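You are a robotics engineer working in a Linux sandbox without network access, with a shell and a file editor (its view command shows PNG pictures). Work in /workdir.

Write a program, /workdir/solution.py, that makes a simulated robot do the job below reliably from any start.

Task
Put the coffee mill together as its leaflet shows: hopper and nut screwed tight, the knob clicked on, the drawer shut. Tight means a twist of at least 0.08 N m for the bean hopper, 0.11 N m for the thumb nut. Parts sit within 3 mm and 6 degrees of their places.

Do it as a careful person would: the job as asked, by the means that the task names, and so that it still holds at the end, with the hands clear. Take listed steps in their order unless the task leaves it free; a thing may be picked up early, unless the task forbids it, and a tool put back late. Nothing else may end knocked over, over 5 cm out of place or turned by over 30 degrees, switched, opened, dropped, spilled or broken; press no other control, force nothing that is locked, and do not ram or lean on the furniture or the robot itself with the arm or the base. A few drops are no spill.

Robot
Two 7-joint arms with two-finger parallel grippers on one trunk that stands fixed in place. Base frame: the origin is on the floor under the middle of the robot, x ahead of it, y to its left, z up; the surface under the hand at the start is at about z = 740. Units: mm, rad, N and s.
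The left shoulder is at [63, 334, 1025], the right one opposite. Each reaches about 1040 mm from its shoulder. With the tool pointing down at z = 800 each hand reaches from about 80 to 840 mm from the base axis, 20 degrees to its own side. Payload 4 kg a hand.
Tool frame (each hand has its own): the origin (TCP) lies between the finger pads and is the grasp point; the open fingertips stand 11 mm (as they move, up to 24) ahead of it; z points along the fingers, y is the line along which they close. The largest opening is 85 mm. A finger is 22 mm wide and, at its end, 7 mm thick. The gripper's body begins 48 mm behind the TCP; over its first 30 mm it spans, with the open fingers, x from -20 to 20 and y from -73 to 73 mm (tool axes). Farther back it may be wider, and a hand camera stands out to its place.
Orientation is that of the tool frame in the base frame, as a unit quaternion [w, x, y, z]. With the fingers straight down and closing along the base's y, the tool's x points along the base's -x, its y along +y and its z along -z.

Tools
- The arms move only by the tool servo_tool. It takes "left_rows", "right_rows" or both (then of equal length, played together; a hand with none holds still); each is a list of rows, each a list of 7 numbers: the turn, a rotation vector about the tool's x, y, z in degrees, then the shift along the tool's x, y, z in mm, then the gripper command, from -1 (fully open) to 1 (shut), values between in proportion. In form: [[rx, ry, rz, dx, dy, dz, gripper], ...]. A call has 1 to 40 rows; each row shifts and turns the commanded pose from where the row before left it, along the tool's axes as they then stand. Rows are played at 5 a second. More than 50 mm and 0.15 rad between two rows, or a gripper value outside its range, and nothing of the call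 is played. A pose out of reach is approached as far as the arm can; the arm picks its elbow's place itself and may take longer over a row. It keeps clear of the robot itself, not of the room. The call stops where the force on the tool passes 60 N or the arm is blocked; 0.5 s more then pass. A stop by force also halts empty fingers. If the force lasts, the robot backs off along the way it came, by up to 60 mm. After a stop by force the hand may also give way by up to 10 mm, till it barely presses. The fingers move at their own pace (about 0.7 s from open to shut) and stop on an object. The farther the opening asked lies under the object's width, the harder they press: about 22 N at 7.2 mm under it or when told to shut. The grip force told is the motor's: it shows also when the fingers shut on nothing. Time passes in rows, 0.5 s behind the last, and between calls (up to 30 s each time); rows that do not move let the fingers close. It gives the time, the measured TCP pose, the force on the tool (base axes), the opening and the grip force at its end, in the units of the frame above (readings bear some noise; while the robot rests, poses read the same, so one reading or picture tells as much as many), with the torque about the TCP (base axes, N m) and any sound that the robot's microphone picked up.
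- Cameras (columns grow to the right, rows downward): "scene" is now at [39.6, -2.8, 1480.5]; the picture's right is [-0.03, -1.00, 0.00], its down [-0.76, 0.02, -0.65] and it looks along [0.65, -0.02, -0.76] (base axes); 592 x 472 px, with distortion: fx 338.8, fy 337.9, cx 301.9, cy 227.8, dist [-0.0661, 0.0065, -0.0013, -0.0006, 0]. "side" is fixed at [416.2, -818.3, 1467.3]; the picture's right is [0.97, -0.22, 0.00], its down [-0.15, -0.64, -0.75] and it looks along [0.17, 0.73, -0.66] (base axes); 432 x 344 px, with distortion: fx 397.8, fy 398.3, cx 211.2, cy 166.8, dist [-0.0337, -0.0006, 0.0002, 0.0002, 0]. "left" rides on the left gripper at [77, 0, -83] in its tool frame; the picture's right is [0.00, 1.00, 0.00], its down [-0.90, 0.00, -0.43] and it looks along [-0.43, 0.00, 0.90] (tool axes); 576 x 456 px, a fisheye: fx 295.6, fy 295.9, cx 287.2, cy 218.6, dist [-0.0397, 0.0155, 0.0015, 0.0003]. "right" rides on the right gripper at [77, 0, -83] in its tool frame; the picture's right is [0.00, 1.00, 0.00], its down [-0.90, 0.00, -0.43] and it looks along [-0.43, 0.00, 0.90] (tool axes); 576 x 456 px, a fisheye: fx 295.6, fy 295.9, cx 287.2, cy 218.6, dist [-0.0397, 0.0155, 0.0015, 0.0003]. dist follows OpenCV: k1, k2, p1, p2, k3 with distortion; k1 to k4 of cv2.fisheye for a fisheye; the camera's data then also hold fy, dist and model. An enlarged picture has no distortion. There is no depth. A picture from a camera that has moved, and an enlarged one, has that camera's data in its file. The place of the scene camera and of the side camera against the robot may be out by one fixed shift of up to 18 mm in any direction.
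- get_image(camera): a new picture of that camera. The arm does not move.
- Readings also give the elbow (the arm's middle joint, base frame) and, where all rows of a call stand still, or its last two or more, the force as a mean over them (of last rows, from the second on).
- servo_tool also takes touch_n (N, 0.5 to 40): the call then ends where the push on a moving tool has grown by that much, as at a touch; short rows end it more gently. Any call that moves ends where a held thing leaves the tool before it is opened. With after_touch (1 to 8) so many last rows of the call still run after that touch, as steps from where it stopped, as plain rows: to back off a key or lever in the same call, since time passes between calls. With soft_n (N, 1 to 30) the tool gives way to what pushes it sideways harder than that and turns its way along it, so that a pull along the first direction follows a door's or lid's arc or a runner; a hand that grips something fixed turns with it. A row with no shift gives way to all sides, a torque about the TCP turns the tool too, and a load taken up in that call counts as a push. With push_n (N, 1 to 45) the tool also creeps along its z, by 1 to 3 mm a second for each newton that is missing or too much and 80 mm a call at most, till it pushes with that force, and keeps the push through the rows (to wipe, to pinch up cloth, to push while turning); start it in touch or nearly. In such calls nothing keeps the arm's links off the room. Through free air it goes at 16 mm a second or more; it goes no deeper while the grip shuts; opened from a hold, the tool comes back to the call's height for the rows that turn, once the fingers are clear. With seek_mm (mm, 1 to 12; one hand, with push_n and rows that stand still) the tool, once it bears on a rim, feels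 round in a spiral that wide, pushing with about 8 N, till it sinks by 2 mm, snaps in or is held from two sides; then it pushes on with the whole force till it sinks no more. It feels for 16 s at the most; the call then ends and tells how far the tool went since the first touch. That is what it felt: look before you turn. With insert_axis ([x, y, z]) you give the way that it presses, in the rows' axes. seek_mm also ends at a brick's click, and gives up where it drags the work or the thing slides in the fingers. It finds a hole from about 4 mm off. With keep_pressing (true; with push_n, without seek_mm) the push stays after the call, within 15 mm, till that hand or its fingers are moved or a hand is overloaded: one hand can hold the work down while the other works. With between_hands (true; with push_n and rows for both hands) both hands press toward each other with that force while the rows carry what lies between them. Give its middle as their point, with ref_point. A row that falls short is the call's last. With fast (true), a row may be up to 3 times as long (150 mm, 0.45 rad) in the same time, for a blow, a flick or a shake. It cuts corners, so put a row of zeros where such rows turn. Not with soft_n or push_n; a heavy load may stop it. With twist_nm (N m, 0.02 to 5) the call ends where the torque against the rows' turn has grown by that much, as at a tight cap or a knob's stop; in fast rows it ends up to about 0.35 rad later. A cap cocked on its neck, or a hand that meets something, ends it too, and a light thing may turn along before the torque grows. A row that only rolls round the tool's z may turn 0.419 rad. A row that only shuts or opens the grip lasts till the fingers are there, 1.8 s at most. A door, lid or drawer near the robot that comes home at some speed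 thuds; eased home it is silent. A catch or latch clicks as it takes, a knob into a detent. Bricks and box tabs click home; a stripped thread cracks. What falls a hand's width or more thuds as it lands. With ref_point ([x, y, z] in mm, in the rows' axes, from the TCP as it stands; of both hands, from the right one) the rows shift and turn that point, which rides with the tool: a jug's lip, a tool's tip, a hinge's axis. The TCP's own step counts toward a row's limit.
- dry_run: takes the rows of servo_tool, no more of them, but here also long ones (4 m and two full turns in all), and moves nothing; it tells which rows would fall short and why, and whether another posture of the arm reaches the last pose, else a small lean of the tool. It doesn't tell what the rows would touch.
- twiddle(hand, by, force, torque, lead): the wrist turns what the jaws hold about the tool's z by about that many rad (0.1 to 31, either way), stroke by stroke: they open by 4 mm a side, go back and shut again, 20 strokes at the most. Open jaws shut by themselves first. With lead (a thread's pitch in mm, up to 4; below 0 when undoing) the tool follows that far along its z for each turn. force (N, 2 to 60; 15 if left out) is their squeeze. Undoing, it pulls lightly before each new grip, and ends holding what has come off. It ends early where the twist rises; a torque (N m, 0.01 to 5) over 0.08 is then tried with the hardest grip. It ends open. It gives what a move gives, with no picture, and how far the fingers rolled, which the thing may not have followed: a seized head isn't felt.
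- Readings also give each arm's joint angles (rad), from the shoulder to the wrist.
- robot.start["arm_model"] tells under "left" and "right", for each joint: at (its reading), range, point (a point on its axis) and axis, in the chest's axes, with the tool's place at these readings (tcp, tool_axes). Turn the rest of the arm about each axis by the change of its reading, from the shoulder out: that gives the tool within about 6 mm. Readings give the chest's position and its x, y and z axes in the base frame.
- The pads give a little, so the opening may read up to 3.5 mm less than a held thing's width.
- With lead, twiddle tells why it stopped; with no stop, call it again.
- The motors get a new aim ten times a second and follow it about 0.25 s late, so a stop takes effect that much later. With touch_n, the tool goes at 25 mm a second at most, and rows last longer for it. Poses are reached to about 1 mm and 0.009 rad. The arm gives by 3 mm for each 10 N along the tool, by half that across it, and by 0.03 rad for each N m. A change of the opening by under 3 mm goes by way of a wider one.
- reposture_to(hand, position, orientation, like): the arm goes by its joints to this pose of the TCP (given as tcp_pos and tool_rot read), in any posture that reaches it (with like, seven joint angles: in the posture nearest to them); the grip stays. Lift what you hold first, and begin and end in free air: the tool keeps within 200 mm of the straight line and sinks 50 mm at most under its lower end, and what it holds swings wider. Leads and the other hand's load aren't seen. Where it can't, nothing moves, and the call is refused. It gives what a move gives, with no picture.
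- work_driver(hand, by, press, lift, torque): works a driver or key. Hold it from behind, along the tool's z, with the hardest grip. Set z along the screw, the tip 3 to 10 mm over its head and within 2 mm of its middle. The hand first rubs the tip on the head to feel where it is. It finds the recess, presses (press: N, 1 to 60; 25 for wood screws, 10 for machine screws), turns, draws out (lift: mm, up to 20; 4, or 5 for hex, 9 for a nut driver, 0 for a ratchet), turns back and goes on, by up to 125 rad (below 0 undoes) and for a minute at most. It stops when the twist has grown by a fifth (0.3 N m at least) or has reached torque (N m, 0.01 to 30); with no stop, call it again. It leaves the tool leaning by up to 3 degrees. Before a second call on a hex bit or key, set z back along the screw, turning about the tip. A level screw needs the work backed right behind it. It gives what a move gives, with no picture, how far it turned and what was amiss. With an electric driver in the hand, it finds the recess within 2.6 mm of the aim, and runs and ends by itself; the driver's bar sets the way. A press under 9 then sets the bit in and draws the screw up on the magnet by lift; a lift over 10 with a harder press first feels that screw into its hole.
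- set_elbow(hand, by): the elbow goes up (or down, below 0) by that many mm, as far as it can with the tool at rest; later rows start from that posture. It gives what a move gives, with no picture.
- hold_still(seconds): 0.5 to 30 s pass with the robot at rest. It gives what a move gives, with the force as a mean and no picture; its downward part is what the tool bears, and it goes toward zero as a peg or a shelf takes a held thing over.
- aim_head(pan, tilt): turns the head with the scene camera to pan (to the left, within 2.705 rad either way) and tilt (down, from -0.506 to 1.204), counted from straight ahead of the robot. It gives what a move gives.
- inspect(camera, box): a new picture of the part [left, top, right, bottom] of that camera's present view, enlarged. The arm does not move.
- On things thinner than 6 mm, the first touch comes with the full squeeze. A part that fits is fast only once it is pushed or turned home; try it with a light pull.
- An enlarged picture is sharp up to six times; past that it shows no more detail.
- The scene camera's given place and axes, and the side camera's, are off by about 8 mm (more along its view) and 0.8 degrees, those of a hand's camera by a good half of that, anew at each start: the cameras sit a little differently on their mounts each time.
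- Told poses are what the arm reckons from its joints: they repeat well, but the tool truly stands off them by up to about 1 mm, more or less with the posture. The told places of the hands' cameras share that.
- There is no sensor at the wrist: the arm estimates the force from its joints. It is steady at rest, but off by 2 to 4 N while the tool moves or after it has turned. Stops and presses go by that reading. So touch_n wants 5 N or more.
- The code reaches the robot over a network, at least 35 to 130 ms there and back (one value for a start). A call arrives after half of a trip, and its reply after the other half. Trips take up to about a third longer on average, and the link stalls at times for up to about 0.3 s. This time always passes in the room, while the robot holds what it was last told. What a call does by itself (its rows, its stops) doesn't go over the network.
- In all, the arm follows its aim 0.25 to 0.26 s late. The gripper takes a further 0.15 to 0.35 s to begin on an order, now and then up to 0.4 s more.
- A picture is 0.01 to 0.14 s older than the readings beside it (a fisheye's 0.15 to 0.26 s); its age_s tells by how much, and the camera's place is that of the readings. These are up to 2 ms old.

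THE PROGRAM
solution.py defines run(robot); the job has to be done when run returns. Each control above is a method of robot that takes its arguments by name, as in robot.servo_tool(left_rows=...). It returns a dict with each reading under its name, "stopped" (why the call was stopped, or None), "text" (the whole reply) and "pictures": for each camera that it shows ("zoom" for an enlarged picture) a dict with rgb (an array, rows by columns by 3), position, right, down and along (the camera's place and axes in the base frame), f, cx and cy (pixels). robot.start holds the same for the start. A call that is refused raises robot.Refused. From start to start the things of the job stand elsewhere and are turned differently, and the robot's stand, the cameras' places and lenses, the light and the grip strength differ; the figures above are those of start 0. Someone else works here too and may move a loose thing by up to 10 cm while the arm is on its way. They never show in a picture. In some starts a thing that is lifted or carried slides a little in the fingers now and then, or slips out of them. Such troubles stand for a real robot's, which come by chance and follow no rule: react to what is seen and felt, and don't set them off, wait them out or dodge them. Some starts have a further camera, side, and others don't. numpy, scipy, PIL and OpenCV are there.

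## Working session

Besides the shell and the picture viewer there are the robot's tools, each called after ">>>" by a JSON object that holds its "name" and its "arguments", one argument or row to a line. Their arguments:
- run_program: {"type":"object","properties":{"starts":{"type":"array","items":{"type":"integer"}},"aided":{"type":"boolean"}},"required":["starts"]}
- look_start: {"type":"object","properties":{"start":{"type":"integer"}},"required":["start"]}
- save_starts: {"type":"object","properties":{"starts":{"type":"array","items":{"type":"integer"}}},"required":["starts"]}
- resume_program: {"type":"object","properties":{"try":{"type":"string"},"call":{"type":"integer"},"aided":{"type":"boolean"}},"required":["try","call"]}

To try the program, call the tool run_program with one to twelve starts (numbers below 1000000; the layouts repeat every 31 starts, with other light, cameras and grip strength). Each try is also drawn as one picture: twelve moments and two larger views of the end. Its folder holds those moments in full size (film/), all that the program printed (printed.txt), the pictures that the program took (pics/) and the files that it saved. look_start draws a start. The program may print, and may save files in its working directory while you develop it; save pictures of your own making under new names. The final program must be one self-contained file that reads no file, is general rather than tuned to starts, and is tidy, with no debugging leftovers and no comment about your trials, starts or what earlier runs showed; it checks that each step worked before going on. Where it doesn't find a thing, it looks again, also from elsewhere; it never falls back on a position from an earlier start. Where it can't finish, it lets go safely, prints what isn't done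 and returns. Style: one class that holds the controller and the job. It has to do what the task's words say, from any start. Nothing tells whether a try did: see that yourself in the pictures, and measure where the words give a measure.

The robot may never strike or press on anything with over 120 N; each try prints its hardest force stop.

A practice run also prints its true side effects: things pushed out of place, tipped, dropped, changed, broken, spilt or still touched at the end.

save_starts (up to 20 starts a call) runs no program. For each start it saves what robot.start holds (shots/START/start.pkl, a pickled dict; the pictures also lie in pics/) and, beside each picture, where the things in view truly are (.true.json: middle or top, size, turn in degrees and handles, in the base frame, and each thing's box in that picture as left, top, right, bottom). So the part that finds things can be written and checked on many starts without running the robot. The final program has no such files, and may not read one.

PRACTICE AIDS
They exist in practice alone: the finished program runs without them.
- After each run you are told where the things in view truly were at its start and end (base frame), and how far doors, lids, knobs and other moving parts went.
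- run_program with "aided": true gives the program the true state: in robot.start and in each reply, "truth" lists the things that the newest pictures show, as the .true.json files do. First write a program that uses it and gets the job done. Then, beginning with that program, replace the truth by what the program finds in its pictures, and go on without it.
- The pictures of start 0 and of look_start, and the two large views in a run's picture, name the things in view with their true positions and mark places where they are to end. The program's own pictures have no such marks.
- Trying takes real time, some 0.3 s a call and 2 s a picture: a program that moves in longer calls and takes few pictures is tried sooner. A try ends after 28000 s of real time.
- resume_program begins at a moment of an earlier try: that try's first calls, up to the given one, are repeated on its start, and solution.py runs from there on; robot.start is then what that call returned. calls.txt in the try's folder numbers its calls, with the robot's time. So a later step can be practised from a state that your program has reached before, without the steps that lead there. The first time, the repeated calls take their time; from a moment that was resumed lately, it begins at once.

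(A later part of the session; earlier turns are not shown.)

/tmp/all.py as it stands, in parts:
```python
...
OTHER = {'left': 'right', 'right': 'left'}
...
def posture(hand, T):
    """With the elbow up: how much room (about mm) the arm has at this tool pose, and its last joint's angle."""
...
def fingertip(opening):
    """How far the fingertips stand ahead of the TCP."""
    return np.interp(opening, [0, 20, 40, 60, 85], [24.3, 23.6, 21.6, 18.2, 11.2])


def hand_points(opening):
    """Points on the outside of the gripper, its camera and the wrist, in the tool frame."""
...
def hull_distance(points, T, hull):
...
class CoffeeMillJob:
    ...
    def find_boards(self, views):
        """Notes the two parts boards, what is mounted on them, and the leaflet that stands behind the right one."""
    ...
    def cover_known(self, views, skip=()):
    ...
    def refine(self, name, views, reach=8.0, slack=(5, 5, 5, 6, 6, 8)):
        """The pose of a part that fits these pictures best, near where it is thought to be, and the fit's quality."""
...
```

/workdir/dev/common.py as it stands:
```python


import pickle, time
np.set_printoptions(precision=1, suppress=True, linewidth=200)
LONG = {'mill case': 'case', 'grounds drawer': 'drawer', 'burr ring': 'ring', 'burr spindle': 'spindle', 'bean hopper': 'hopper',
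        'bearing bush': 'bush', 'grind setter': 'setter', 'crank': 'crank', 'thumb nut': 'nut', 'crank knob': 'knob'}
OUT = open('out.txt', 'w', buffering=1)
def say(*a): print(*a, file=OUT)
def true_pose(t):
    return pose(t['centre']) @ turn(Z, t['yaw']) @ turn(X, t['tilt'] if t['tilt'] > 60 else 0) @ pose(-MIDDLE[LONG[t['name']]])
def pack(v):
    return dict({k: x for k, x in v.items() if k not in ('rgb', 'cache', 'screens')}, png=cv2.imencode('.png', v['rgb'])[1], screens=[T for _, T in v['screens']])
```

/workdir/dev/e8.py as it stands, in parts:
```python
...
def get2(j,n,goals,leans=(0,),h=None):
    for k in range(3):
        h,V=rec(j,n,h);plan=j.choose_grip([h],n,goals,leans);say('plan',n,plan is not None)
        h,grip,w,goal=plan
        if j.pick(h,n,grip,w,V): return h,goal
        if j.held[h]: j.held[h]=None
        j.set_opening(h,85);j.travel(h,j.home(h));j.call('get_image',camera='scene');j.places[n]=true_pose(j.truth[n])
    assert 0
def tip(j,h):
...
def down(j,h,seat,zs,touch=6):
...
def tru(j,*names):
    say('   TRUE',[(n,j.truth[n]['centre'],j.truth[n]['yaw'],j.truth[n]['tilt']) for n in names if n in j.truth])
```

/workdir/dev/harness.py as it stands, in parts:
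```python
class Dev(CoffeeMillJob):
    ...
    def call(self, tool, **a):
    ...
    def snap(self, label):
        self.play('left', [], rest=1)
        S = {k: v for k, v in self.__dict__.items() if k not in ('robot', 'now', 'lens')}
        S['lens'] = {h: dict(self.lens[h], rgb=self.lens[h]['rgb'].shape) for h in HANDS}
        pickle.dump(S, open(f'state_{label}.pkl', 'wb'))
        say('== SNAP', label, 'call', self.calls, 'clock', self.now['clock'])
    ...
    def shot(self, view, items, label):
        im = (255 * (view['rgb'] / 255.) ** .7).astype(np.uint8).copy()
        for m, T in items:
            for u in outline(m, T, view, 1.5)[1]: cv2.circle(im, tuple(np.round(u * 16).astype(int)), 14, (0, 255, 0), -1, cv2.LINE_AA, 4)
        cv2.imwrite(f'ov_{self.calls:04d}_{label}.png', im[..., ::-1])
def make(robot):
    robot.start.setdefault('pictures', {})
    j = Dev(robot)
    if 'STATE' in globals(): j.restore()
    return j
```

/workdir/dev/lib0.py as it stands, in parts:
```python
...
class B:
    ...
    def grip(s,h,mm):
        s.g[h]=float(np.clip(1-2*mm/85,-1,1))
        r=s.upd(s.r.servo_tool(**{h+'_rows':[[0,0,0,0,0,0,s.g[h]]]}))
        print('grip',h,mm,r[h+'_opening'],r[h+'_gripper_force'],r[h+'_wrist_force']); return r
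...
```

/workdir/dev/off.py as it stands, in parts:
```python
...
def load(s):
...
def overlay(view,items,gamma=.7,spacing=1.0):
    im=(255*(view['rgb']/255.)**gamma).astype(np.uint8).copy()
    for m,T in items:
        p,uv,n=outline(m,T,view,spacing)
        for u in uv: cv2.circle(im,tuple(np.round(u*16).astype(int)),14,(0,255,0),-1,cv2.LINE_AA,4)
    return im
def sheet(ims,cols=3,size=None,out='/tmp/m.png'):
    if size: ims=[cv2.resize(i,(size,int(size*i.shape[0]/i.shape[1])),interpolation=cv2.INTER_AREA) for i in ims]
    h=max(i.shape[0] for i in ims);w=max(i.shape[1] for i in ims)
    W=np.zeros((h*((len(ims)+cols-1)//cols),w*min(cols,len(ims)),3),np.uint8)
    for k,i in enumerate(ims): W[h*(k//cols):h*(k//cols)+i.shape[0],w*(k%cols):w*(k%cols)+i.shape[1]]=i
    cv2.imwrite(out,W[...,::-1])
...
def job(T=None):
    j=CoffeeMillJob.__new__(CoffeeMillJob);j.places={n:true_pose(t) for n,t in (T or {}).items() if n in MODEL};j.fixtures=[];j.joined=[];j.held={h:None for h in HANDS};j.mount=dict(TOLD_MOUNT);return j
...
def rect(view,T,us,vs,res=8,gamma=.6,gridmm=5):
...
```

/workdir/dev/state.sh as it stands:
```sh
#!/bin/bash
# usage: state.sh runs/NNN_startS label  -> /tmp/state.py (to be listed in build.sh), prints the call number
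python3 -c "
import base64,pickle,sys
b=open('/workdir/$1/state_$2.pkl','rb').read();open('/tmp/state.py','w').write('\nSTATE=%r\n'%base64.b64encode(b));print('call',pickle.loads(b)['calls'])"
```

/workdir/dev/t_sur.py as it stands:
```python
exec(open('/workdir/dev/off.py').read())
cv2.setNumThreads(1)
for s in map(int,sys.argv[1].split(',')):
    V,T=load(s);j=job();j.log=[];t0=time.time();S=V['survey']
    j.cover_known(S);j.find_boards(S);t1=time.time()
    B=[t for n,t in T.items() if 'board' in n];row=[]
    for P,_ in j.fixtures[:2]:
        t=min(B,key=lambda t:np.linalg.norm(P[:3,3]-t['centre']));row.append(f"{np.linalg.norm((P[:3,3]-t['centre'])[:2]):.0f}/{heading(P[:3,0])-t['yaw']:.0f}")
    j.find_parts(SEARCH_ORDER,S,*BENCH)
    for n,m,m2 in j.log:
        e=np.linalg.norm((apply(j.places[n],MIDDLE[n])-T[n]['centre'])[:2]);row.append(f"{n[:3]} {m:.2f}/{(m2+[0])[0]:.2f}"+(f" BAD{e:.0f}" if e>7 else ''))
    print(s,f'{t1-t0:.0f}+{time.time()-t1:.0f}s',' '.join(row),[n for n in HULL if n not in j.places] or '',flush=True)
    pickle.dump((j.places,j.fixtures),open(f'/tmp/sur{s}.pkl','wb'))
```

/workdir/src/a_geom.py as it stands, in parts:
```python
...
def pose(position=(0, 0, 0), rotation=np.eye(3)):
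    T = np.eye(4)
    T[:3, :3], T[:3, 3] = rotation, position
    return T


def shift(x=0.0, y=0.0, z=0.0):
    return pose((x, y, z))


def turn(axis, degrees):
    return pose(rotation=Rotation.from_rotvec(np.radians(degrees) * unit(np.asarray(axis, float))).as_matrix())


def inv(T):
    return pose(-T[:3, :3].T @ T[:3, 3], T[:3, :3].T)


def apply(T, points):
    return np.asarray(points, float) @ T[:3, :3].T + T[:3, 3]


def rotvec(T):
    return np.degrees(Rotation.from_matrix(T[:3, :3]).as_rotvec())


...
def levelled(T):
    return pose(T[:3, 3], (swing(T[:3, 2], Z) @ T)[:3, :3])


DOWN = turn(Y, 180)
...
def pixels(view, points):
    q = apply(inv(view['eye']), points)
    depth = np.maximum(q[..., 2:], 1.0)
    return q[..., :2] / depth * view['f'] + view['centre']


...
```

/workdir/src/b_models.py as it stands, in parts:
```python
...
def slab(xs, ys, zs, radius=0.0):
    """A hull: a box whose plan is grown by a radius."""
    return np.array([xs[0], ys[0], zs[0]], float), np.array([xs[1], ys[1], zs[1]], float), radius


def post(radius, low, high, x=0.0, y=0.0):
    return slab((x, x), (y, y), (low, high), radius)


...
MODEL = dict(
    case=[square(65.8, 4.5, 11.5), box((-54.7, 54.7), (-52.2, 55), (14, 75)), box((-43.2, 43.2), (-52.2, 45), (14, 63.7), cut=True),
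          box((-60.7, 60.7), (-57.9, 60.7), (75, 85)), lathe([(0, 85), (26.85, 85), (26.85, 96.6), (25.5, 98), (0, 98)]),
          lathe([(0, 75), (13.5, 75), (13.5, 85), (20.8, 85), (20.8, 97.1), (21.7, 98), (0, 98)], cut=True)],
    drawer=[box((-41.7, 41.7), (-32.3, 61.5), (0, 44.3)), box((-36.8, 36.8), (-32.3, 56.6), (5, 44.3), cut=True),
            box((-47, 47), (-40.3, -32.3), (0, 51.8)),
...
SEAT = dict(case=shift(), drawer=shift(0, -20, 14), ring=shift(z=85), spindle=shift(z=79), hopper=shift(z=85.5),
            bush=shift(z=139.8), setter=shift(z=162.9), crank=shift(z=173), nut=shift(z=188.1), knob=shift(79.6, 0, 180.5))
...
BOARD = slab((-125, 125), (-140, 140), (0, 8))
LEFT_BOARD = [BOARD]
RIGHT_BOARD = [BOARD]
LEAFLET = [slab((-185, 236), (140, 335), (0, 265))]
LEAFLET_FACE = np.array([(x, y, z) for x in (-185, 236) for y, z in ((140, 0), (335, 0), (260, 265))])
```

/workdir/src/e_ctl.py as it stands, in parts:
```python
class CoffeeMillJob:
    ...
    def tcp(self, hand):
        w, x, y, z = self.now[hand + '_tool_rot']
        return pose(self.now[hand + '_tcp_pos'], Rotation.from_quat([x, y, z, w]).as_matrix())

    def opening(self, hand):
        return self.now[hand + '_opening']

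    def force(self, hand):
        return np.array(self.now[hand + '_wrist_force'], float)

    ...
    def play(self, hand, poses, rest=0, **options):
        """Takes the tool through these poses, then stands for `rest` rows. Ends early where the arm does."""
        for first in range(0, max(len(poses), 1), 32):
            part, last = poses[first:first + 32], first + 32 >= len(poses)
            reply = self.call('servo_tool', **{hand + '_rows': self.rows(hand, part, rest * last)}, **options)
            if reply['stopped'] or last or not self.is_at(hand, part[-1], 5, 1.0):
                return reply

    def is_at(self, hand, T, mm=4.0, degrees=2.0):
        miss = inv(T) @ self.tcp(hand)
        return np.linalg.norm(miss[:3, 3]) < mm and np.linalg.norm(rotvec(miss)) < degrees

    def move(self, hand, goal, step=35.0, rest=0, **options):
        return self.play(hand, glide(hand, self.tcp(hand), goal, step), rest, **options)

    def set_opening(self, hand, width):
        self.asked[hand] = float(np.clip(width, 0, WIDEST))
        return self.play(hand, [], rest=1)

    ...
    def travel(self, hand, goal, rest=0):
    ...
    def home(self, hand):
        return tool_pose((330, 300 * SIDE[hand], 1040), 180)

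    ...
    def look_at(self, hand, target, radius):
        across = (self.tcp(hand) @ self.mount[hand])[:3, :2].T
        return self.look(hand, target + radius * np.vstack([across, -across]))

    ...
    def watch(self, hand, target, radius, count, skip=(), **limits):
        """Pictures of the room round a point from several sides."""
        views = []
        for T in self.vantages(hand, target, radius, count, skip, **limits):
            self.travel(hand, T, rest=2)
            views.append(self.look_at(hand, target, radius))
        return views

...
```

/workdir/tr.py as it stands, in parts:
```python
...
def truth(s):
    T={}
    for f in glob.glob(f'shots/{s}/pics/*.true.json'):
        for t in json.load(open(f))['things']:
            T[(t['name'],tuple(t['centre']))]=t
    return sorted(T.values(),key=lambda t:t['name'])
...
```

View /workdir/runs/016_start7/film.png

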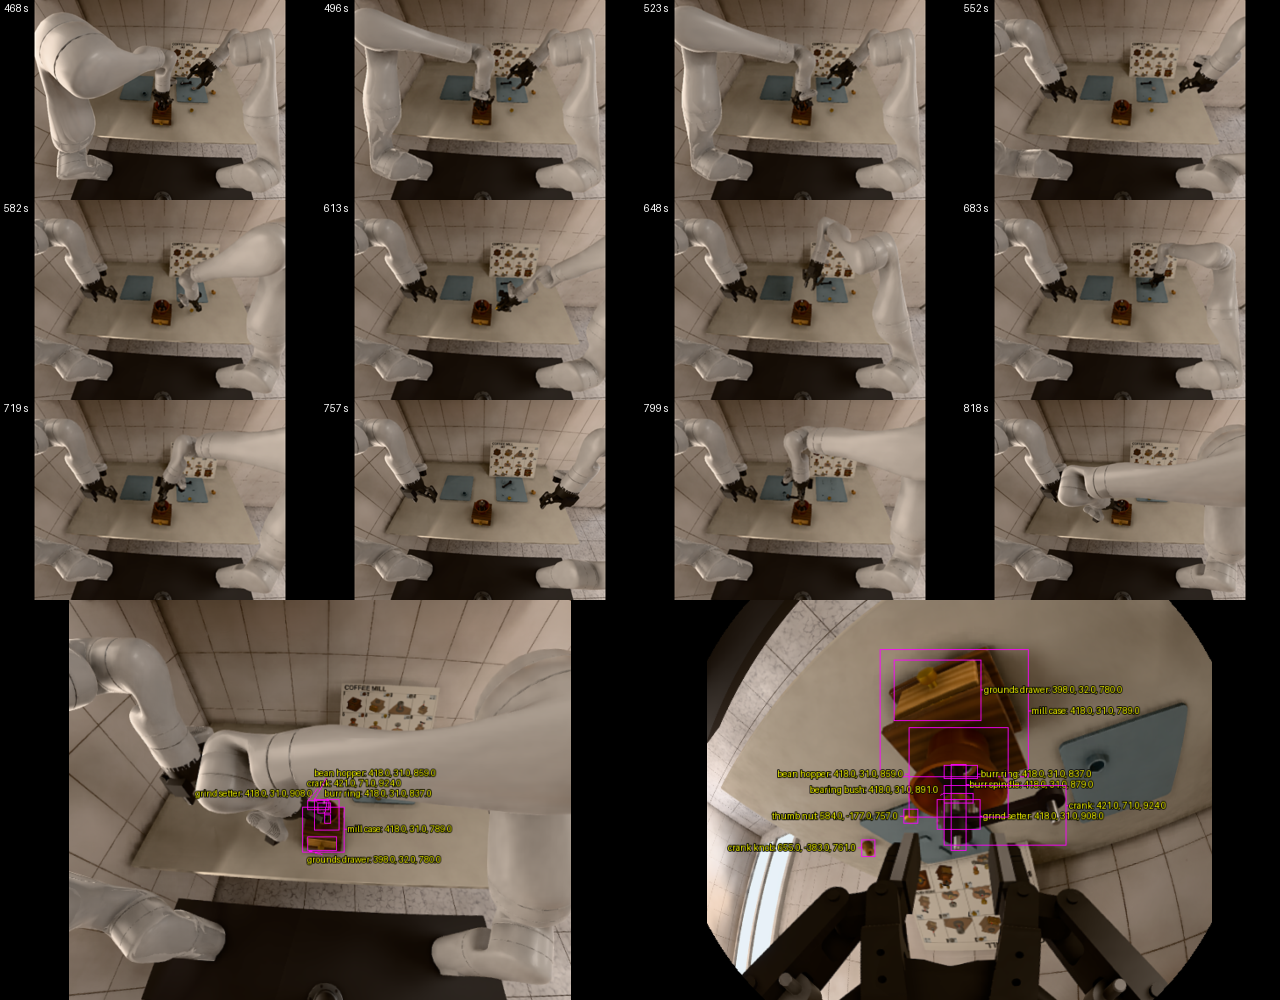

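```bash
cd /workdir
cat > dev/e8b.py <<'E'
def brief(r): return [l for l in r['text'].split('\n') if not l.startswith(('left_','right_','chest','head'))]
def run(robot):
    j=make(robot);j.call('get_image',camera='scene')
    C=shift(418,30.7,740)@turn(Z,-94.1);j.places['case']=C
    for n in ('drawer','bush','ring'): j.places[n]=C@SEAT[n]
    j.travel('right',j.home('right'))
    h,goal=get2(j,'nut',[(C@SEAT['nut']@turn(Z,a),0) for a in range(0,360,30)]);o=OTHER[h]
    tip(j,h);tru(j,'nut','crank')
    j.travel(h,j.home(h))
    K=j.places['crank'];V=j.watch(o,apply(K,[50,0,10]),60,2,skip=j.joined);K,sh=j.refine('crank',V,3,(1,1,1,2,2,5));j.places['crank']=K;say('crank',sh,K[:3,3],rotvec(K))
    j.shot(V[0],[(MODEL['crank'],K)],'crank')
    opts=[]
    for lean in (40,50,60,70,80):
        for side in (-30,0,30):
          for flip in (0,180):
            T=levelled(K)@shift(79.6,0,21)@turn(Z,side)@turn(Y,lean)@DOWN@turn(Z,flip)@shift(z=9-fingertip(13))
            g=hull_distance(apply(T,hand_points(13)),C,[post(30,185,235),post(75,235,275),post(110,275,500)])
            opts.append((min(posture(o,T)[0],30)+min(g,25)-abs(side)/10,lean,side,flip,g,posture(o,T)[0],T))
    opts.sort(key=lambda x:-x[0])
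    for x in opts[:6]: say(np.round(x[:6]))
    T=opts[0][-1];j.asked[o]=15
    say('fork',j.travel(o,T@shift(z=-40)));j.move(o,T,step=8,rest=2,touch_n=8);say('at',j.is_at(o,T,1.5),j.opening(o),j.force(o));tru(j,'crank')
    seat=pose(apply(j.places['spindle'],[0,0,120])-[0,0,199-188.1],goal[:3,:3])
    down(j,h,seat,[16,12,0])
    j.snap('q')
    def tr():
        v=j.look_at(o,apply(C,[0,0,195]),35);say('   TRUE',[(n,j.truth[n]['centre'],j.truth[n]['yaw'],j.truth[n]['tilt']) for n in('case','nut','crank') if n in j.truth],j.tcp(h)[:3,3],j.opening(h),j.force(o))
    tr()
    for k in range(12):
        r=j.call('twiddle',hand=h,by=6.28,force=15,torque=0.16,lead=1.5);say(brief(r));tr()
        if 'rose' in r['text'] and r['fingers rolled']<.3: break
    j.asked[h]=j.opening(h);j.held[h]=None;j.places['nut']=C@SEAT['nut'];j.joined+=['nut']
    j.move(h,shift(z=60)@j.tcp(h));j.move(o,j.tcp(o)@shift(z=-50));j.set_opening(o,85);j.set_opening(h,85)
    j.travel(h,j.home(h));j.travel(o,j.home(o));j.call('get_image',camera='scene');tru(j,'case','crank','nut','knob')
    j.snap('r')
E
dev/state.sh runs/016_start7 p; dev/build.sh 1500 dev/common.py dev/harness.py /tmp/state.py dev/e7.py dev/e8.py dev/e8b.py
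```

```text
call 429
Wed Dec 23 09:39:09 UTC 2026
```

>>> {"name": "resume_program", "arguments": {
  "try": "016_start7",
  "call": 429,
  "aided": true
}}

```text
start 7: the program ran to its end; ended at 1156 s after 63 calls; force stops 0; side effects: none; picture: runs/017_start7/film.png
truly, at the start (base frame, mm): mill case middle [703.0, 44.0, 789.0], turned -92.0 degrees; grounds drawer middle [682.0, 292.0, 774.0], turned 13.0 degrees; burr ring middle [437.0, 277.0, 752.0], turned 52.0 degrees; burr spindle middle [609.0, 185.0, 808.0], turned -90.0 degrees; bearing bush middle [473.0, -184.0, 752.0], turned 128.0 degrees; grind setter middle [684.0, -221.0, 761.0], turned -89.0 degrees; crank middle [743.0, -162.0, 768.0], turned 108.0 degrees; bean hopper middle [831.0, 374.0, 778.0], turned 108.0 degrees; thumb nut middle [577.0, -180.0, 757.0], turned -54.0 degrees; crank knob middle [655.0, -383.0, 761.0], turned 160.0 degrees; parts board middle [693.0, -201.0, 751.0], turned -89.0 degrees; parts board middle [689.0, 255.0, 751.0], turned -90.0 degrees
truly, at the end (base frame, mm): mill case middle [418.0, 31.0, 789.0], turned -94.0 degrees; grounds drawer middle [398.0, 32.0, 780.0], turned -94.0 degrees; burr ring middle [418.0, 30.0, 837.0], turned 26.0 degrees; burr spindle middle [418.0, 31.0, 880.0], turned -113.0 degrees; bearing bush middle [418.0, 31.0, 891.0], turned 151.0 degrees; grind setter middle [418.0, 31.0, 907.0], turned -98.0 degrees; crank middle [422.0, 71.0, 925.0], turned 84.0 degrees; bean hopper middle [418.0, 31.0, 859.0], turned -3.0 degrees; thumb nut middle [417.0, 31.0, 938.0], turned 30.0 degrees; crank knob middle [655.0, -383.0, 761.0], turned 160.0 degrees
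```

```bash
cd /workdir; cat runs/017_start7/out.txt | cut -c1-600; ls runs/017_start7 runs/017_start7/pics
```

```text
rec nut right 1.36 [ 584.6 -176.7  757. ] 0.0 0.2 true [584.0, -177.0, 757.0] -54.0 0
plan nut True
  last look 0.81 [-0.1 -0.1  0.3]
  all looks 0.75 [-0.1 -0.1  0.2] [ 0.  -0.2 -0. ]
  shut 25.6 25.7 38.3 [-0.9 -0.6  0.1] [0.5 1.7 0.9]
  grip nut 0.77 [-0.2 -0.1 -0.6] [-0.1  0.4 -0. ] opening 25.6
tip 0.65 [ -0.    0.4 198.8] [418.8  30.4 878.8] 85.95872334001326 true [418.0, 31.0, 879.0] 86.0 0
   TRUE [('nut', [420.0, 16.0, 1002.0], -160.0, 19), ('crank', [421.0, 71.0, 924.0], 86.0, 2)]
crank 0.47530963301729673 [418.4  30.8 913.4] [-1.3  0.7 85.4]
[ 55.  60.   0. 180.  26.  80.]
[ 55.  70.   0. 180.  29.  56.]
[ 55.  80.   0. 180.  30.  42.]
[ 52.  80. -30. 180.  28.  32.]
[ 51.  70. -30. 180.  24.  51.]
[ 48.  50.   0. 180.  18. 112.]
fork True
at True 14.8 [-1.3  1.  -0.8]
   TRUE [('crank', [421.0, 71.0, 924.0], 86.0, 2)]
  grip nut 0.78 [ 0.2 -0.  -0.2] [-0.  -0.1  0. ] opening 25.6
lower nut 12 False [ 0.2 -0.1 12.8] df [-1.1 -0.8  1.4]
    STOP 466 servo_tool stopped in row 7 (right hand): the force on the tool changed by as much as was asked; the 
lower nut 0 True [0.1 0.3 6.2] df [ 0.1 -2.1  0.3]
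== SNAP q call 467 clock 896.6
   TRUE [('case', [418.0, 31.0, 789.0], -94.0, 0), ('nut', [418.0, 30.0, 943.0], -28.0, 1), ('crank', [421.0, 70.0, 924.0], 86.0, 3)] [417.8  30.4 959.7] 25.6 [-1.3  0.9 -0.3]
['clock: 920.0', 'fingers rolled: 6.283', 'strokes: 3']
   TRUE [('case', [418.0, 31.0, 789.0], -94.0, 0), ('nut', [418.0, 30.0, 942.0], -25.0, 0), ('crank', [423.0, 70.0, 925.0], 83.0, 1)] [418.   30.1 958.8] 40.0 [-1.1  1.3 -1.1]
['clock: 953.7', 'fingers rolled: 6.283', 'strokes: 3']
   TRUE [('case', [418.0, 30.0, 789.0], -94.0, 0), ('nut', [418.0, 31.0, 942.0], -22.0, 1), ('crank', [423.0, 70.0, 925.0], 82.0, 1)] [418.3  31.1 958.3] 38.8 [-1.4  1.5 -0.5]
['clock: 986.2', 'fingers rolled: 6.283', 'strokes: 3']
   TRUE [('case', [418.0, 31.0, 789.0], -94.0, 0), ('nut', [418.0, 31.0, 940.0], -21.0, 0), ('crank', [423.0, 71.0, 925.0], 83.0, 0)] [417.6  30.8 957.9] 38.8 [-0.1  0.4 -0.9]
['clock: 1019.8', 'fingers rolled: 6.283', 'strokes: 3']
   TRUE [('case', [418.0, 31.0, 789.0], -94.0, 0), ('nut', [418.0, 30.0, 939.0], -20.0, 0), ('crank', [423.0, 70.0, 925.0], 82.0, 0)] [417.2  30.7 956.9] 38.8 [-1.1  0.  -0.4]
['clock: 1053.0', 'fingers rolled: 6.283', 'strokes: 3']
   TRUE [('case', [418.0, 31.0, 789.0], -94.0, 0), ('nut', [417.0, 30.0, 939.0], -18.0, 1), ('crank', [423.0, 70.0, 925.0], 82.0, 1)] [417.1  30.6 956. ] 38.8 [-0.9 -0.4  0.9]
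['clock: 1086.7', 'fingers rolled: 6.283', 'strokes: 3']
   TRUE [('case', [418.0, 31.0, 789.0], -94.0, 0), ('nut', [418.0, 31.0, 938.0], -15.0, 0), ('crank', [423.0, 70.0, 925.0], 83.0, 0)] [416.7  31.4 954.8] 38.8 [-0.2  0.4 -0.6]
    STOP 481 twiddle the twist at the wrist rose to the torque asked for
['clock: 1130.6', 'fingers rolled: 5.044', 'strokes: 4', 'stopped: the twist at the wrist rose to the torque asked for']
   TRUE [('case', [418.0, 31.0, 789.0], -94.0, 0), ('nut', [417.0, 31.0, 938.0], 29.0, 0), ('crank', [422.0, 71.0, 925.0], 84.0, 0)] [416.7  31.7 955. ] 38.8 [-1.6  1.2  0.2]
    STOP 483 twiddle the twist at the wrist rose to the torque asked for
['clock: 1143.5', 'fingers rolled: 0.035', 'strokes: 2', 'stopped: the twist at the wrist rose to the torque asked for']
   TRUE [('case', [418.0, 31.0, 789.0], -94.0, 0), ('nut', [418.0, 31.0, 938.0], 22.0, 0), ('crank', [422.0, 71.0, 925.0], 83.0, 0)] [416.8  32.3 955.4] 38.8 [-0.9  0.2 -1.5]
   TRUE [('case', [418.0, 31.0, 789.0], -94.0, 0), ('crank', [422.0, 71.0, 925.0], 84.0, 0), ('nut', [417.0, 31.0, 938.0], 30.0, 0), ('knob', [655.0, -383.0, 761.0], 160.0, 139)]
== SNAP r call 492 clock 1156.4
runs/017_start7:
calls.txt
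film
film.png
out.txt
ov_0451_tip0.png
ov_0451_tip1.png
ov_0456_crank.png
ov_0464_hover.png
pics
printed.txt
solution.py
state_q.pkl
state_r.pkl

runs/017_start7/pics:
484_scene.json
484_scene.png
487_zoom.json
487_zoom.png
489_zoom.json
489_zoom.png
492_zoom.json
492_zoom.png
494_zoom.json
494_zoom.png
501_zoom.json
501_zoom.png
503_zoom.json
503_zoom.png
505_zoom.json
505_zoom.png
509_zoom.json
509_zoom.png
511_zoom.json
511_zoom.png
517_zoom.json
517_zoom.png
519_zoom.json
519_zoom.png
523_zoom.json
523_zoom.png
526_zoom.json
526_zoom.png
528_zoom.json
528_zoom.png
531_zoom.json
531_zoom.png
533_zoom.json
533_zoom.png
536_zoom.json
536_zoom.png
538_zoom.json
538_zoom.png
541_zoom.json
541_zoom.png
543_zoom.json
543_zoom.png
550_scene.json
550_scene.png
```

View /workdir/runs/017_start7/film.png

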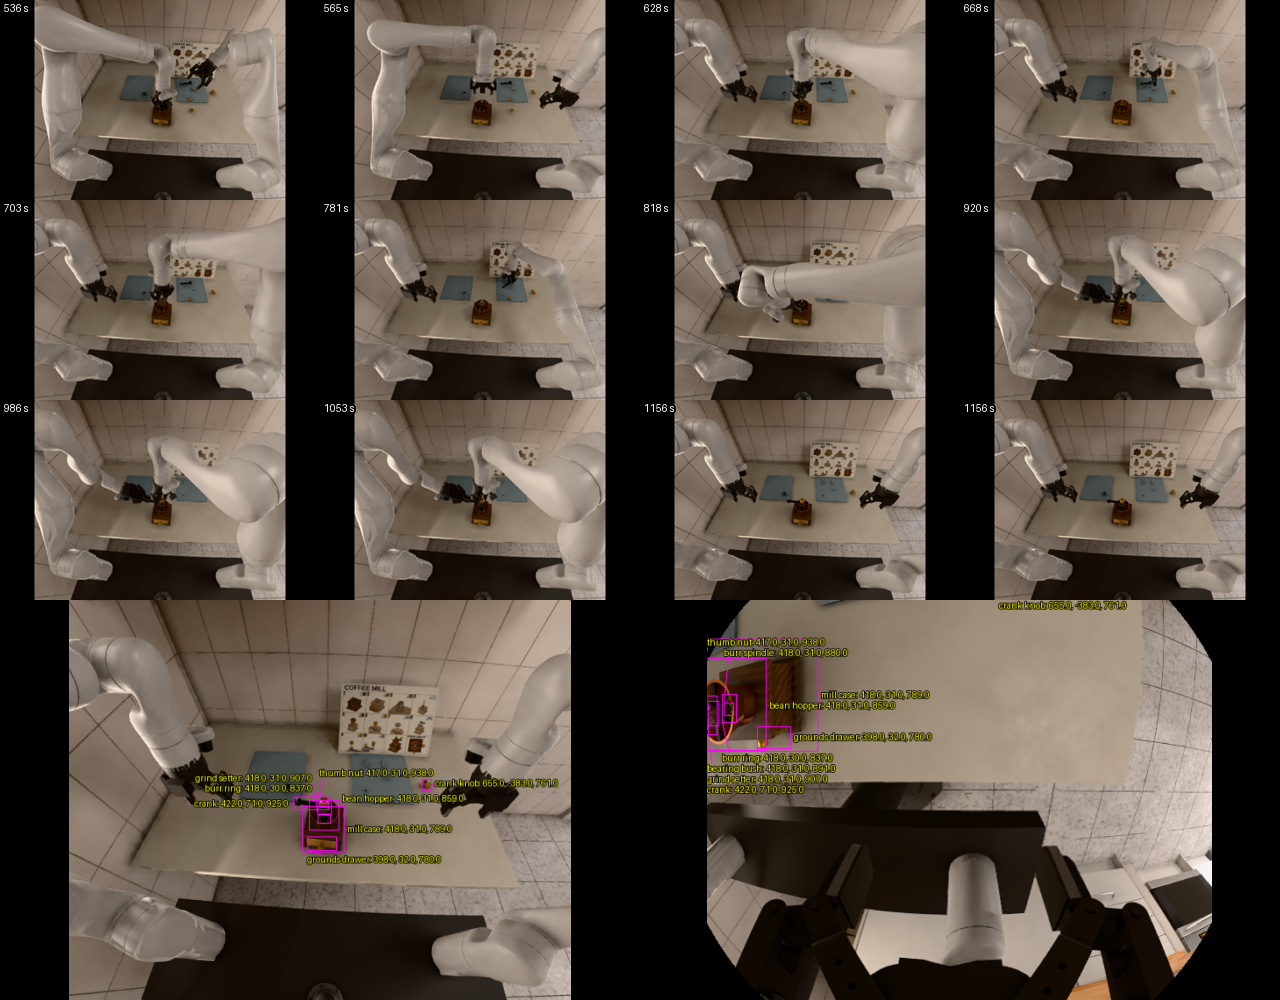

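```bash
cd /workdir
tail -28 runs/017_start7/calls.txt | cut -c1-130
cat > dev/e8c.py <<'E'
def brief(r): return [l for l in r['text'].split('\n') if not l.startswith(('left_','right_','chest','head'))]
def run(robot):
    j=make(robot);h='right';o='left';C=j.places['case'];j.held[h]=None
    def tr():
        v=j.look_at(o,apply(C,[0,0,170]),70);say('   TRUE',[(n,j.truth[n]['centre'][2],j.truth[n]['yaw']) for n in('case','hopper','spindle','setter','crank','nut') if n in j.truth],j.tcp(h)[:3,3],j.opening(h),j.force(o),j.now[h+'_torque'])
    def roll(a,**k):
        j.set_opening(h,0);j.play(h,[],rest=2);T=j.tcp(h)
        r=j.play(h,[T@turn(Z,a*(i+1)/12) for i in range(12)],rest=2,**k);say('roll',a,rotvec(inv(T)@j.tcp(h)),j.force(o));tr()
        j.set_opening(h,38);j.play(h,[],rest=2);tr()
    tr()
    roll(-24,twist_nm=.05)
    roll(-12)
    for t in (.14,.2,.26,.33,.42,.55):
        r=j.call('twiddle',hand=h,by=2,force=15,torque=t,lead=1);say(t,brief(r));tr()
E
dev/state.sh runs/017_start7 q; dev/build.sh 900 dev/common.py dev/harness.py /tmp/state.py dev/e7.py dev/e8.py dev/e8c.py
```

```text
465 893.7 s servo_tool
466 895.7 s servo_tool
467 896.6 s servo_tool
468 896.7 s inspect
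469 920.0 s twiddle
470 920.1 s inspect
471 953.7 s twiddle
472 953.8 s inspect
473 986.2 s twiddle
474 986.4 s inspect
475 1019.8 s twiddle
476 1019.9 s inspect
477 1053.0 s twiddle
478 1053.1 s inspect
479 1086.7 s twiddle
480 1086.8 s inspect
481 1130.6 s twiddle
482 1130.8 s inspect
483 1143.5 s twiddle
484 1143.6 s inspect
485 1144.8 s servo_tool
486 1145.8 s servo_tool
487 1147.7 s servo_tool
488 1149.1 s servo_tool
489 1152.0 s servo_tool
490 1155.4 s servo_tool
491 1155.6 s get_image
492 1156.4 s servo_tool
call 467
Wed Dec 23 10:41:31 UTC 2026
```

>>> {"name": "resume_program", "arguments": {
  "try": "017_start7",
  "call": 484,
  "aided": true
}}

```text
start 7: the program ran to its end; ended at 1264 s after 27 calls; force stops 0; side effects: mill crank is still touched; picture: runs/018_start7/film.png
truly, at the start (base frame, mm): mill case middle [703.0, 44.0, 789.0], turned -92.0 degrees; grounds drawer middle [682.0, 292.0, 774.0], turned 13.0 degrees; burr ring middle [437.0, 277.0, 752.0], turned 52.0 degrees; burr spindle middle [609.0, 185.0, 808.0], turned -90.0 degrees; bearing bush middle [473.0, -184.0, 752.0], turned 128.0 degrees; grind setter middle [684.0, -221.0, 761.0], turned -89.0 degrees; crank middle [743.0, -162.0, 768.0], turned 108.0 degrees; bean hopper middle [831.0, 374.0, 778.0], turned 108.0 degrees; thumb nut middle [577.0, -180.0, 757.0], turned -54.0 degrees; crank knob middle [655.0, -383.0, 761.0], turned 160.0 degrees; parts board middle [693.0, -201.0, 751.0], turned -89.0 degrees; parts board middle [689.0, 255.0, 751.0], turned -90.0 degrees
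truly, at the end (base frame, mm): mill case middle [418.0, 31.0, 789.0], turned -94.0 degrees; grounds drawer middle [398.0, 32.0, 780.0], turned -94.0 degrees; burr ring middle [418.0, 31.0, 837.0], turned 26.0 degrees; burr spindle middle [418.0, 31.0, 880.0], turned -105.0 degrees; bearing bush middle [418.0, 31.0, 891.0], turned 152.0 degrees; grind setter middle [418.0, 31.0, 907.0], turned -98.0 degrees; crank middle [422.0, 71.0, 925.0], turned 84.0 degrees; bean hopper middle [418.0, 31.0, 859.0], turned -3.0 degrees; thumb nut middle [418.0, 31.0, 938.0], turned 27.0 degrees; crank knob middle [655.0, -383.0, 761.0], turned 160.0 degrees; parts board middle [689.0, 255.0, 751.0], turned -90.0 degrees; parts board middle [701.0, -199.0, 751.0], turned -89.0 degrees
```

```bash
cd /workdir; cat runs/018_start7/out.txt | cut -c1-420; cat runs/018_start7/printed.txt
```

```text
   TRUE [('case', 789.0, -94.0), ('hopper', 859.0, -3.0), ('spindle', 880.0, -105.0), ('setter', 907.0, -98.0), ('crank', 925.0, 83.0), ('nut', 938.0, 22.0)] [416.7  32.2 955.6] 38.8 [-1.   0.3 -1.4] [-0.1, 0.3, -0.43]
    STOP 471 servo_tool stopped in row 5 (right hand): the torque grew by the amount asked; the commanded pose is 
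roll -24 [-0.3 -0.1 -7.3] [-0.3  0.6 -0.9]
   TRUE [('case', 789.0, -94.0), ('hopper', 859.0, -3.0), ('spindle', 880.0, -109.0), ('setter', 907.0, -94.0), ('crank', 925.0, 87.0), ('nut', 938.0, 29.0)] [417.   32.  955.7] 25.6 [-0.3  0.6 -0.9] [0.05, -0.06, 0.09]
   TRUE [('case', 789.0, -94.0), ('hopper', 859.0, -3.0), ('spindle', 880.0, -99.0), ('setter', 907.0, -94.0), ('crank', 925.0, 88.0), ('nut', 938.0, 33.0)] [417.   32.  955.7] 38.0 [ 0.2  0.6 -0.6] [0.08, -0.11, 0.05]
roll -12 [  0.   -0.1 -11.7] [-0.7  0.6 -1. ]
   TRUE [('case', 789.0, -94.0), ('hopper', 859.0, -3.0), ('spindle', 880.0, -95.0), ('setter', 907.0, -92.0), ('crank', 925.0, 89.0), ('nut', 938.0, 45.0)] [417.9  31.8 955.6] 26.0 [-0.7  0.6 -1. ] [-0.15, -0.29, -0.14]
   TRUE [('case', 789.0, -94.0), ('hopper', 859.0, -3.0), ('spindle', 880.0, -98.0), ('setter', 907.0, -93.0), ('crank', 925.0, 89.0), ('nut', 938.0, 59.0)] [417.6  31.9 955.5] 38.0 [ 0.   1.4 -0.8] [-0.32, -0.16, -0.02]
    STOP 483 twiddle the twist at the wrist rose to the torque asked for
0.14 ['clock: 1170.6', 'fingers rolled: 0.192', 'strokes: 2', 'stopped: the twist at the wrist rose to the torque asked for']
   TRUE [('case', 789.0, -94.0), ('hopper', 859.0, -3.0), ('spindle', 880.0, -101.0), ('setter', 907.0, -96.0), ('crank', 925.0, 85.0), ('nut', 938.0, 55.0)] [418.1  31.6 955.5] 38.8 [-0.8  0.1 -0.8] [0.12, -0.45, 0.2]
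    STOP 485 twiddle the twist at the wrist rose to the torque asked for
0.2 ['clock: 1186.5', 'fingers rolled: 0.855', 'strokes: 2', 'stopped: the twist at the wrist rose to the torque asked for']
   TRUE [('case', 789.0, -94.0), ('hopper', 859.0, -3.0), ('spindle', 880.0, -104.0), ('setter', 907.0, -98.0), ('crank', 925.0, 83.0), ('nut', 938.0, 23.0)] [416.7  31.7 956.2] 39.6 [-0.8  0.8 -0.8] [-0.1, -0.45, 0.02]
    STOP 487 twiddle the twist at the wrist rose to the torque asked for
0.26 ['clock: 1199.2', 'fingers rolled: 0.035', 'strokes: 2', 'stopped: the twist at the wrist rose to the torque asked for']
   TRUE [('case', 789.0, -94.0), ('hopper', 859.0, -3.0), ('spindle', 880.0, -113.0), ('setter', 907.0, -98.0), ('crank', 925.0, 83.0), ('nut', 938.0, 24.0)] [416.8  31.5 956.6] 39.2 [ 0.1  0.6 -0.8] [-0.04, -0.73, -0.04]
    STOP 489 twiddle the twist at the wrist rose to the torque asked for
0.33 ['clock: 1213.1', 'fingers rolled: 0.192', 'strokes: 2', 'stopped: the twist at the wrist rose to the torque asked for']
   TRUE [('case', 789.0, -94.0), ('hopper', 859.0, -3.0), ('spindle', 880.0, -106.0), ('setter', 907.0, -98.0), ('crank', 925.0, 83.0), ('nut', 938.0, 22.0)] [416.6  31.7 956.9] 40.0 [-1.2 -0.1 -0.3] [0.13, -0.35, -0.14]
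0.42 ['clock: 1239.0', 'fingers rolled: 2.007', 'strokes: 3']
   TRUE [('case', 789.0, -94.0), ('hopper', 859.0, -3.0), ('spindle', 880.0, -105.0), ('setter', 907.0, -98.0), ('crank', 925.0, 83.0), ('nut', 938.0, 25.0)] [416.9  32.4 958. ] 39.6 [-1.9  0.2  0.7] [0.1, -0.53, -0.05]
0.55 ['clock: 1263.8', 'fingers rolled: 2.007', 'strokes: 3']
   TRUE [('case', 789.0, -94.0), ('hopper', 859.0, -3.0), ('spindle', 880.0, -105.0), ('setter', 907.0, -98.0), ('crank', 925.0, 84.0), ('nut', 938.0, 27.0)] [417.2  33.2 958.5] 38.8 [-0.3  1.7 -0.8] [0.4, -0.49, 0.01]
```

```bash
cd /workdir
export OMP_NUM_THREADS=1 OPENBLAS_NUM_THREADS=1; cat > /tmp/b.py <<'E'
exec(open('/workdir/dev/off.py').read())
ims=[[],[]]
for s in (7,3,12):
    V,T=load(s);j=job();S=V['survey'];j.cover_known(S);j.find_boards(S)
    for k,(B,_) in enumerate(j.fixtures[:2]):
        v=min(S,key=lambda v:np.linalg.norm(pixels(v,B[:3,3])-v['centre']))
        ims[k].append(rect(v,B@shift(z=18),(-130,130),(-145,145),1.8,.6,20))
sheet(ims[0]+ims[1],3)
E
python3 /tmp/b.py
```

```text
(no output)
```

View /tmp/m.png

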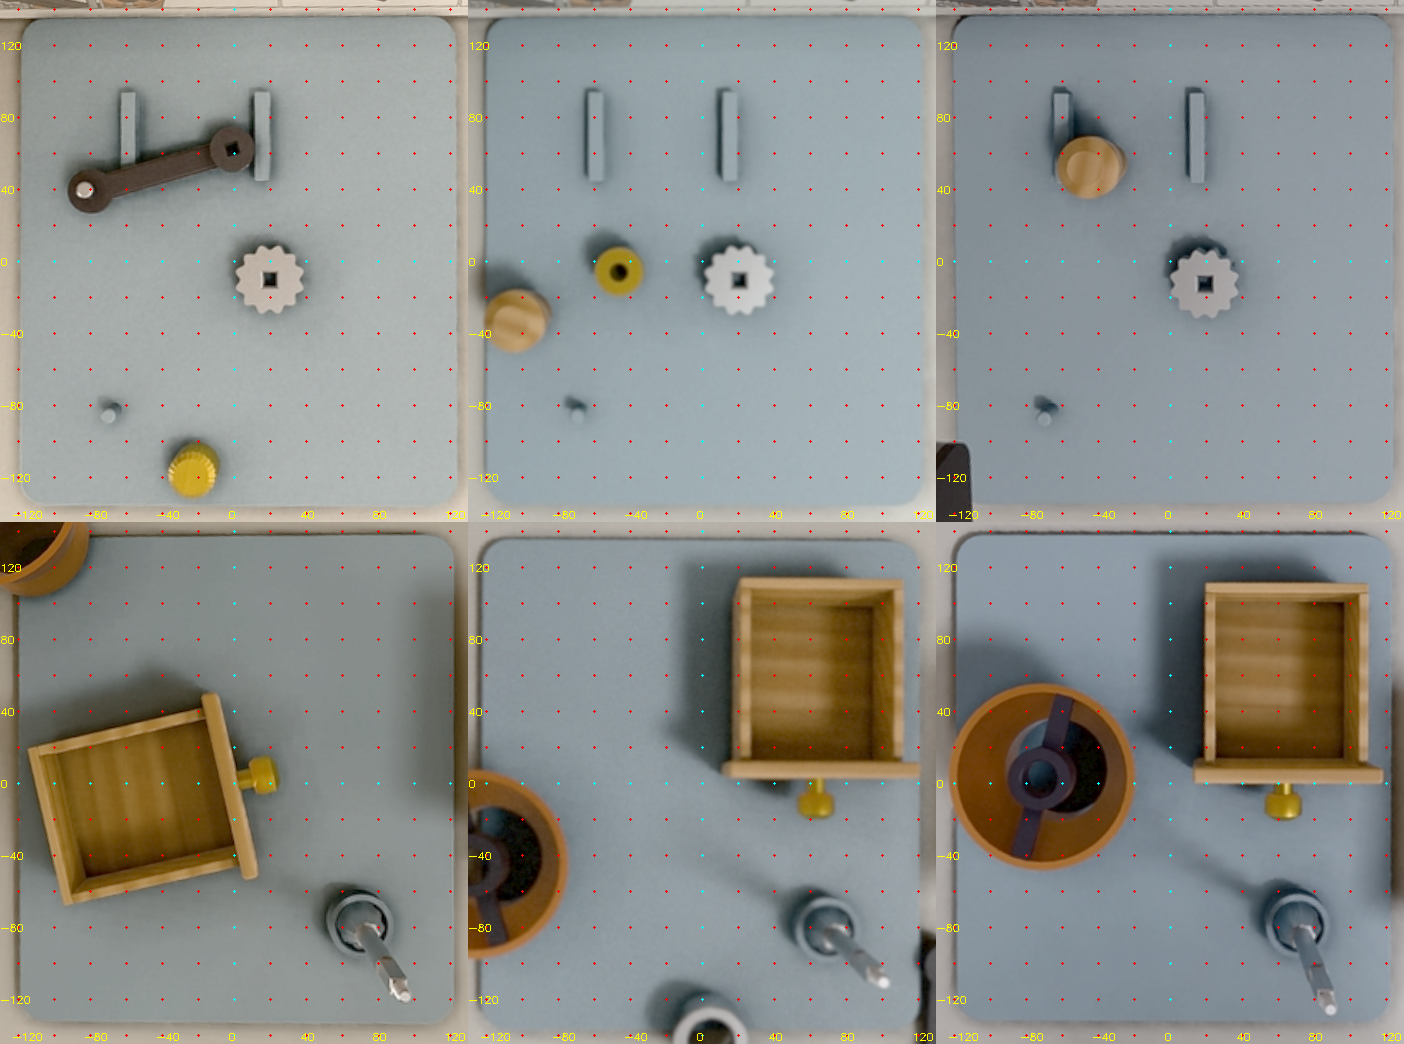

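```bash
cd /workdir; python3 - <<'E'
p='src/b_models.py';s=open(p).read()
s=s.replace("LEFT_BOARD = [BOARD]\nRIGHT_BOARD = [BOARD]\n","""LEFT_BOARD = [BOARD, post(18, 0, 22, 70, -79)]
RIGHT_BOARD = [BOARD, slab((-63.5, -54.5), (45, 95), (0, 22)), slab((10.5, 19.5), (45, 95), (0, 22)),
               post(4.5, 0, 22, -70, -81), post(10, 0, 16, 20, -10)]
""")
open(p,'w').write(s)
E
export OMP_NUM_THREADS=1 OPENBLAS_NUM_THREADS=1; (python3 dev/t_sur.py 2,9 & python3 dev/t_sur.py 8,16; wait)
cat > /tmp/b.py <<'E'
exec(open('/workdir/dev/off.py').read())
s=int(sys.argv[1]);V,T=load(s);S=V['survey'];P,F=pickle.load(open(f'/tmp/sur{s}.pkl','rb'))
sheet([overlay(v,[(MODEL[n],t) for n,t in P.items()],spacing=3) for v in S],4,380)
print(S[0]['rgb'].shape,S[0]['f'])
E
python3 /tmp/b.py 2
```

```text
8 1+10s 1/0 2/-0 cas 0.73/0.37 hop 0.48/0.21 BAD288 dra 0.45/0.22 BAD13 cra 0.47/0.40 rin 0.57/0.48 set 0.40/0.37 BAD394 spi 0.41/0.38 BAD505 kno 0.70/0.34 bus 0.58/0.45 nut 0.45/0.43 
2 1+11s 1/0 2/0 cas 0.65/0.41 BAD14 hop 0.42/0.21 BAD169 dra 0.40/0.30 BAD16 cra 0.32/0.29 BAD573 rin 0.47/0.42 BAD73 set 0.54/0.36 spi 0.37/0.35 BAD170 kno 0.82/0.36 nut 0.57/0.45 bus 0.57/0.39 
16 1+8s 1/0 2/-1 cas 0.45/0.22 BAD145 hop 0.66/0.36 dra 0.47/0.00 BAD129 cra 0.52/0.32 rin 0.57/0.45 set 0.54/0.38 spi 0.57/0.36 kno 0.71/0.36 bus 0.55/0.47 nut 0.47/0.42 
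9 1+12s 0/-0 1/-0 cas 0.74/0.39 hop 0.48/0.41 BAD325 dra 0.59/0.28 BAD31 cra 0.39/0.35 BAD14 rin 0.50/0.49 set 0.49/0.41 spi 0.67/0.38 kno 0.79/0.40 nut 0.61/0.47 bus 0.52/0.43 
(576, 576, 3) 445.6
```

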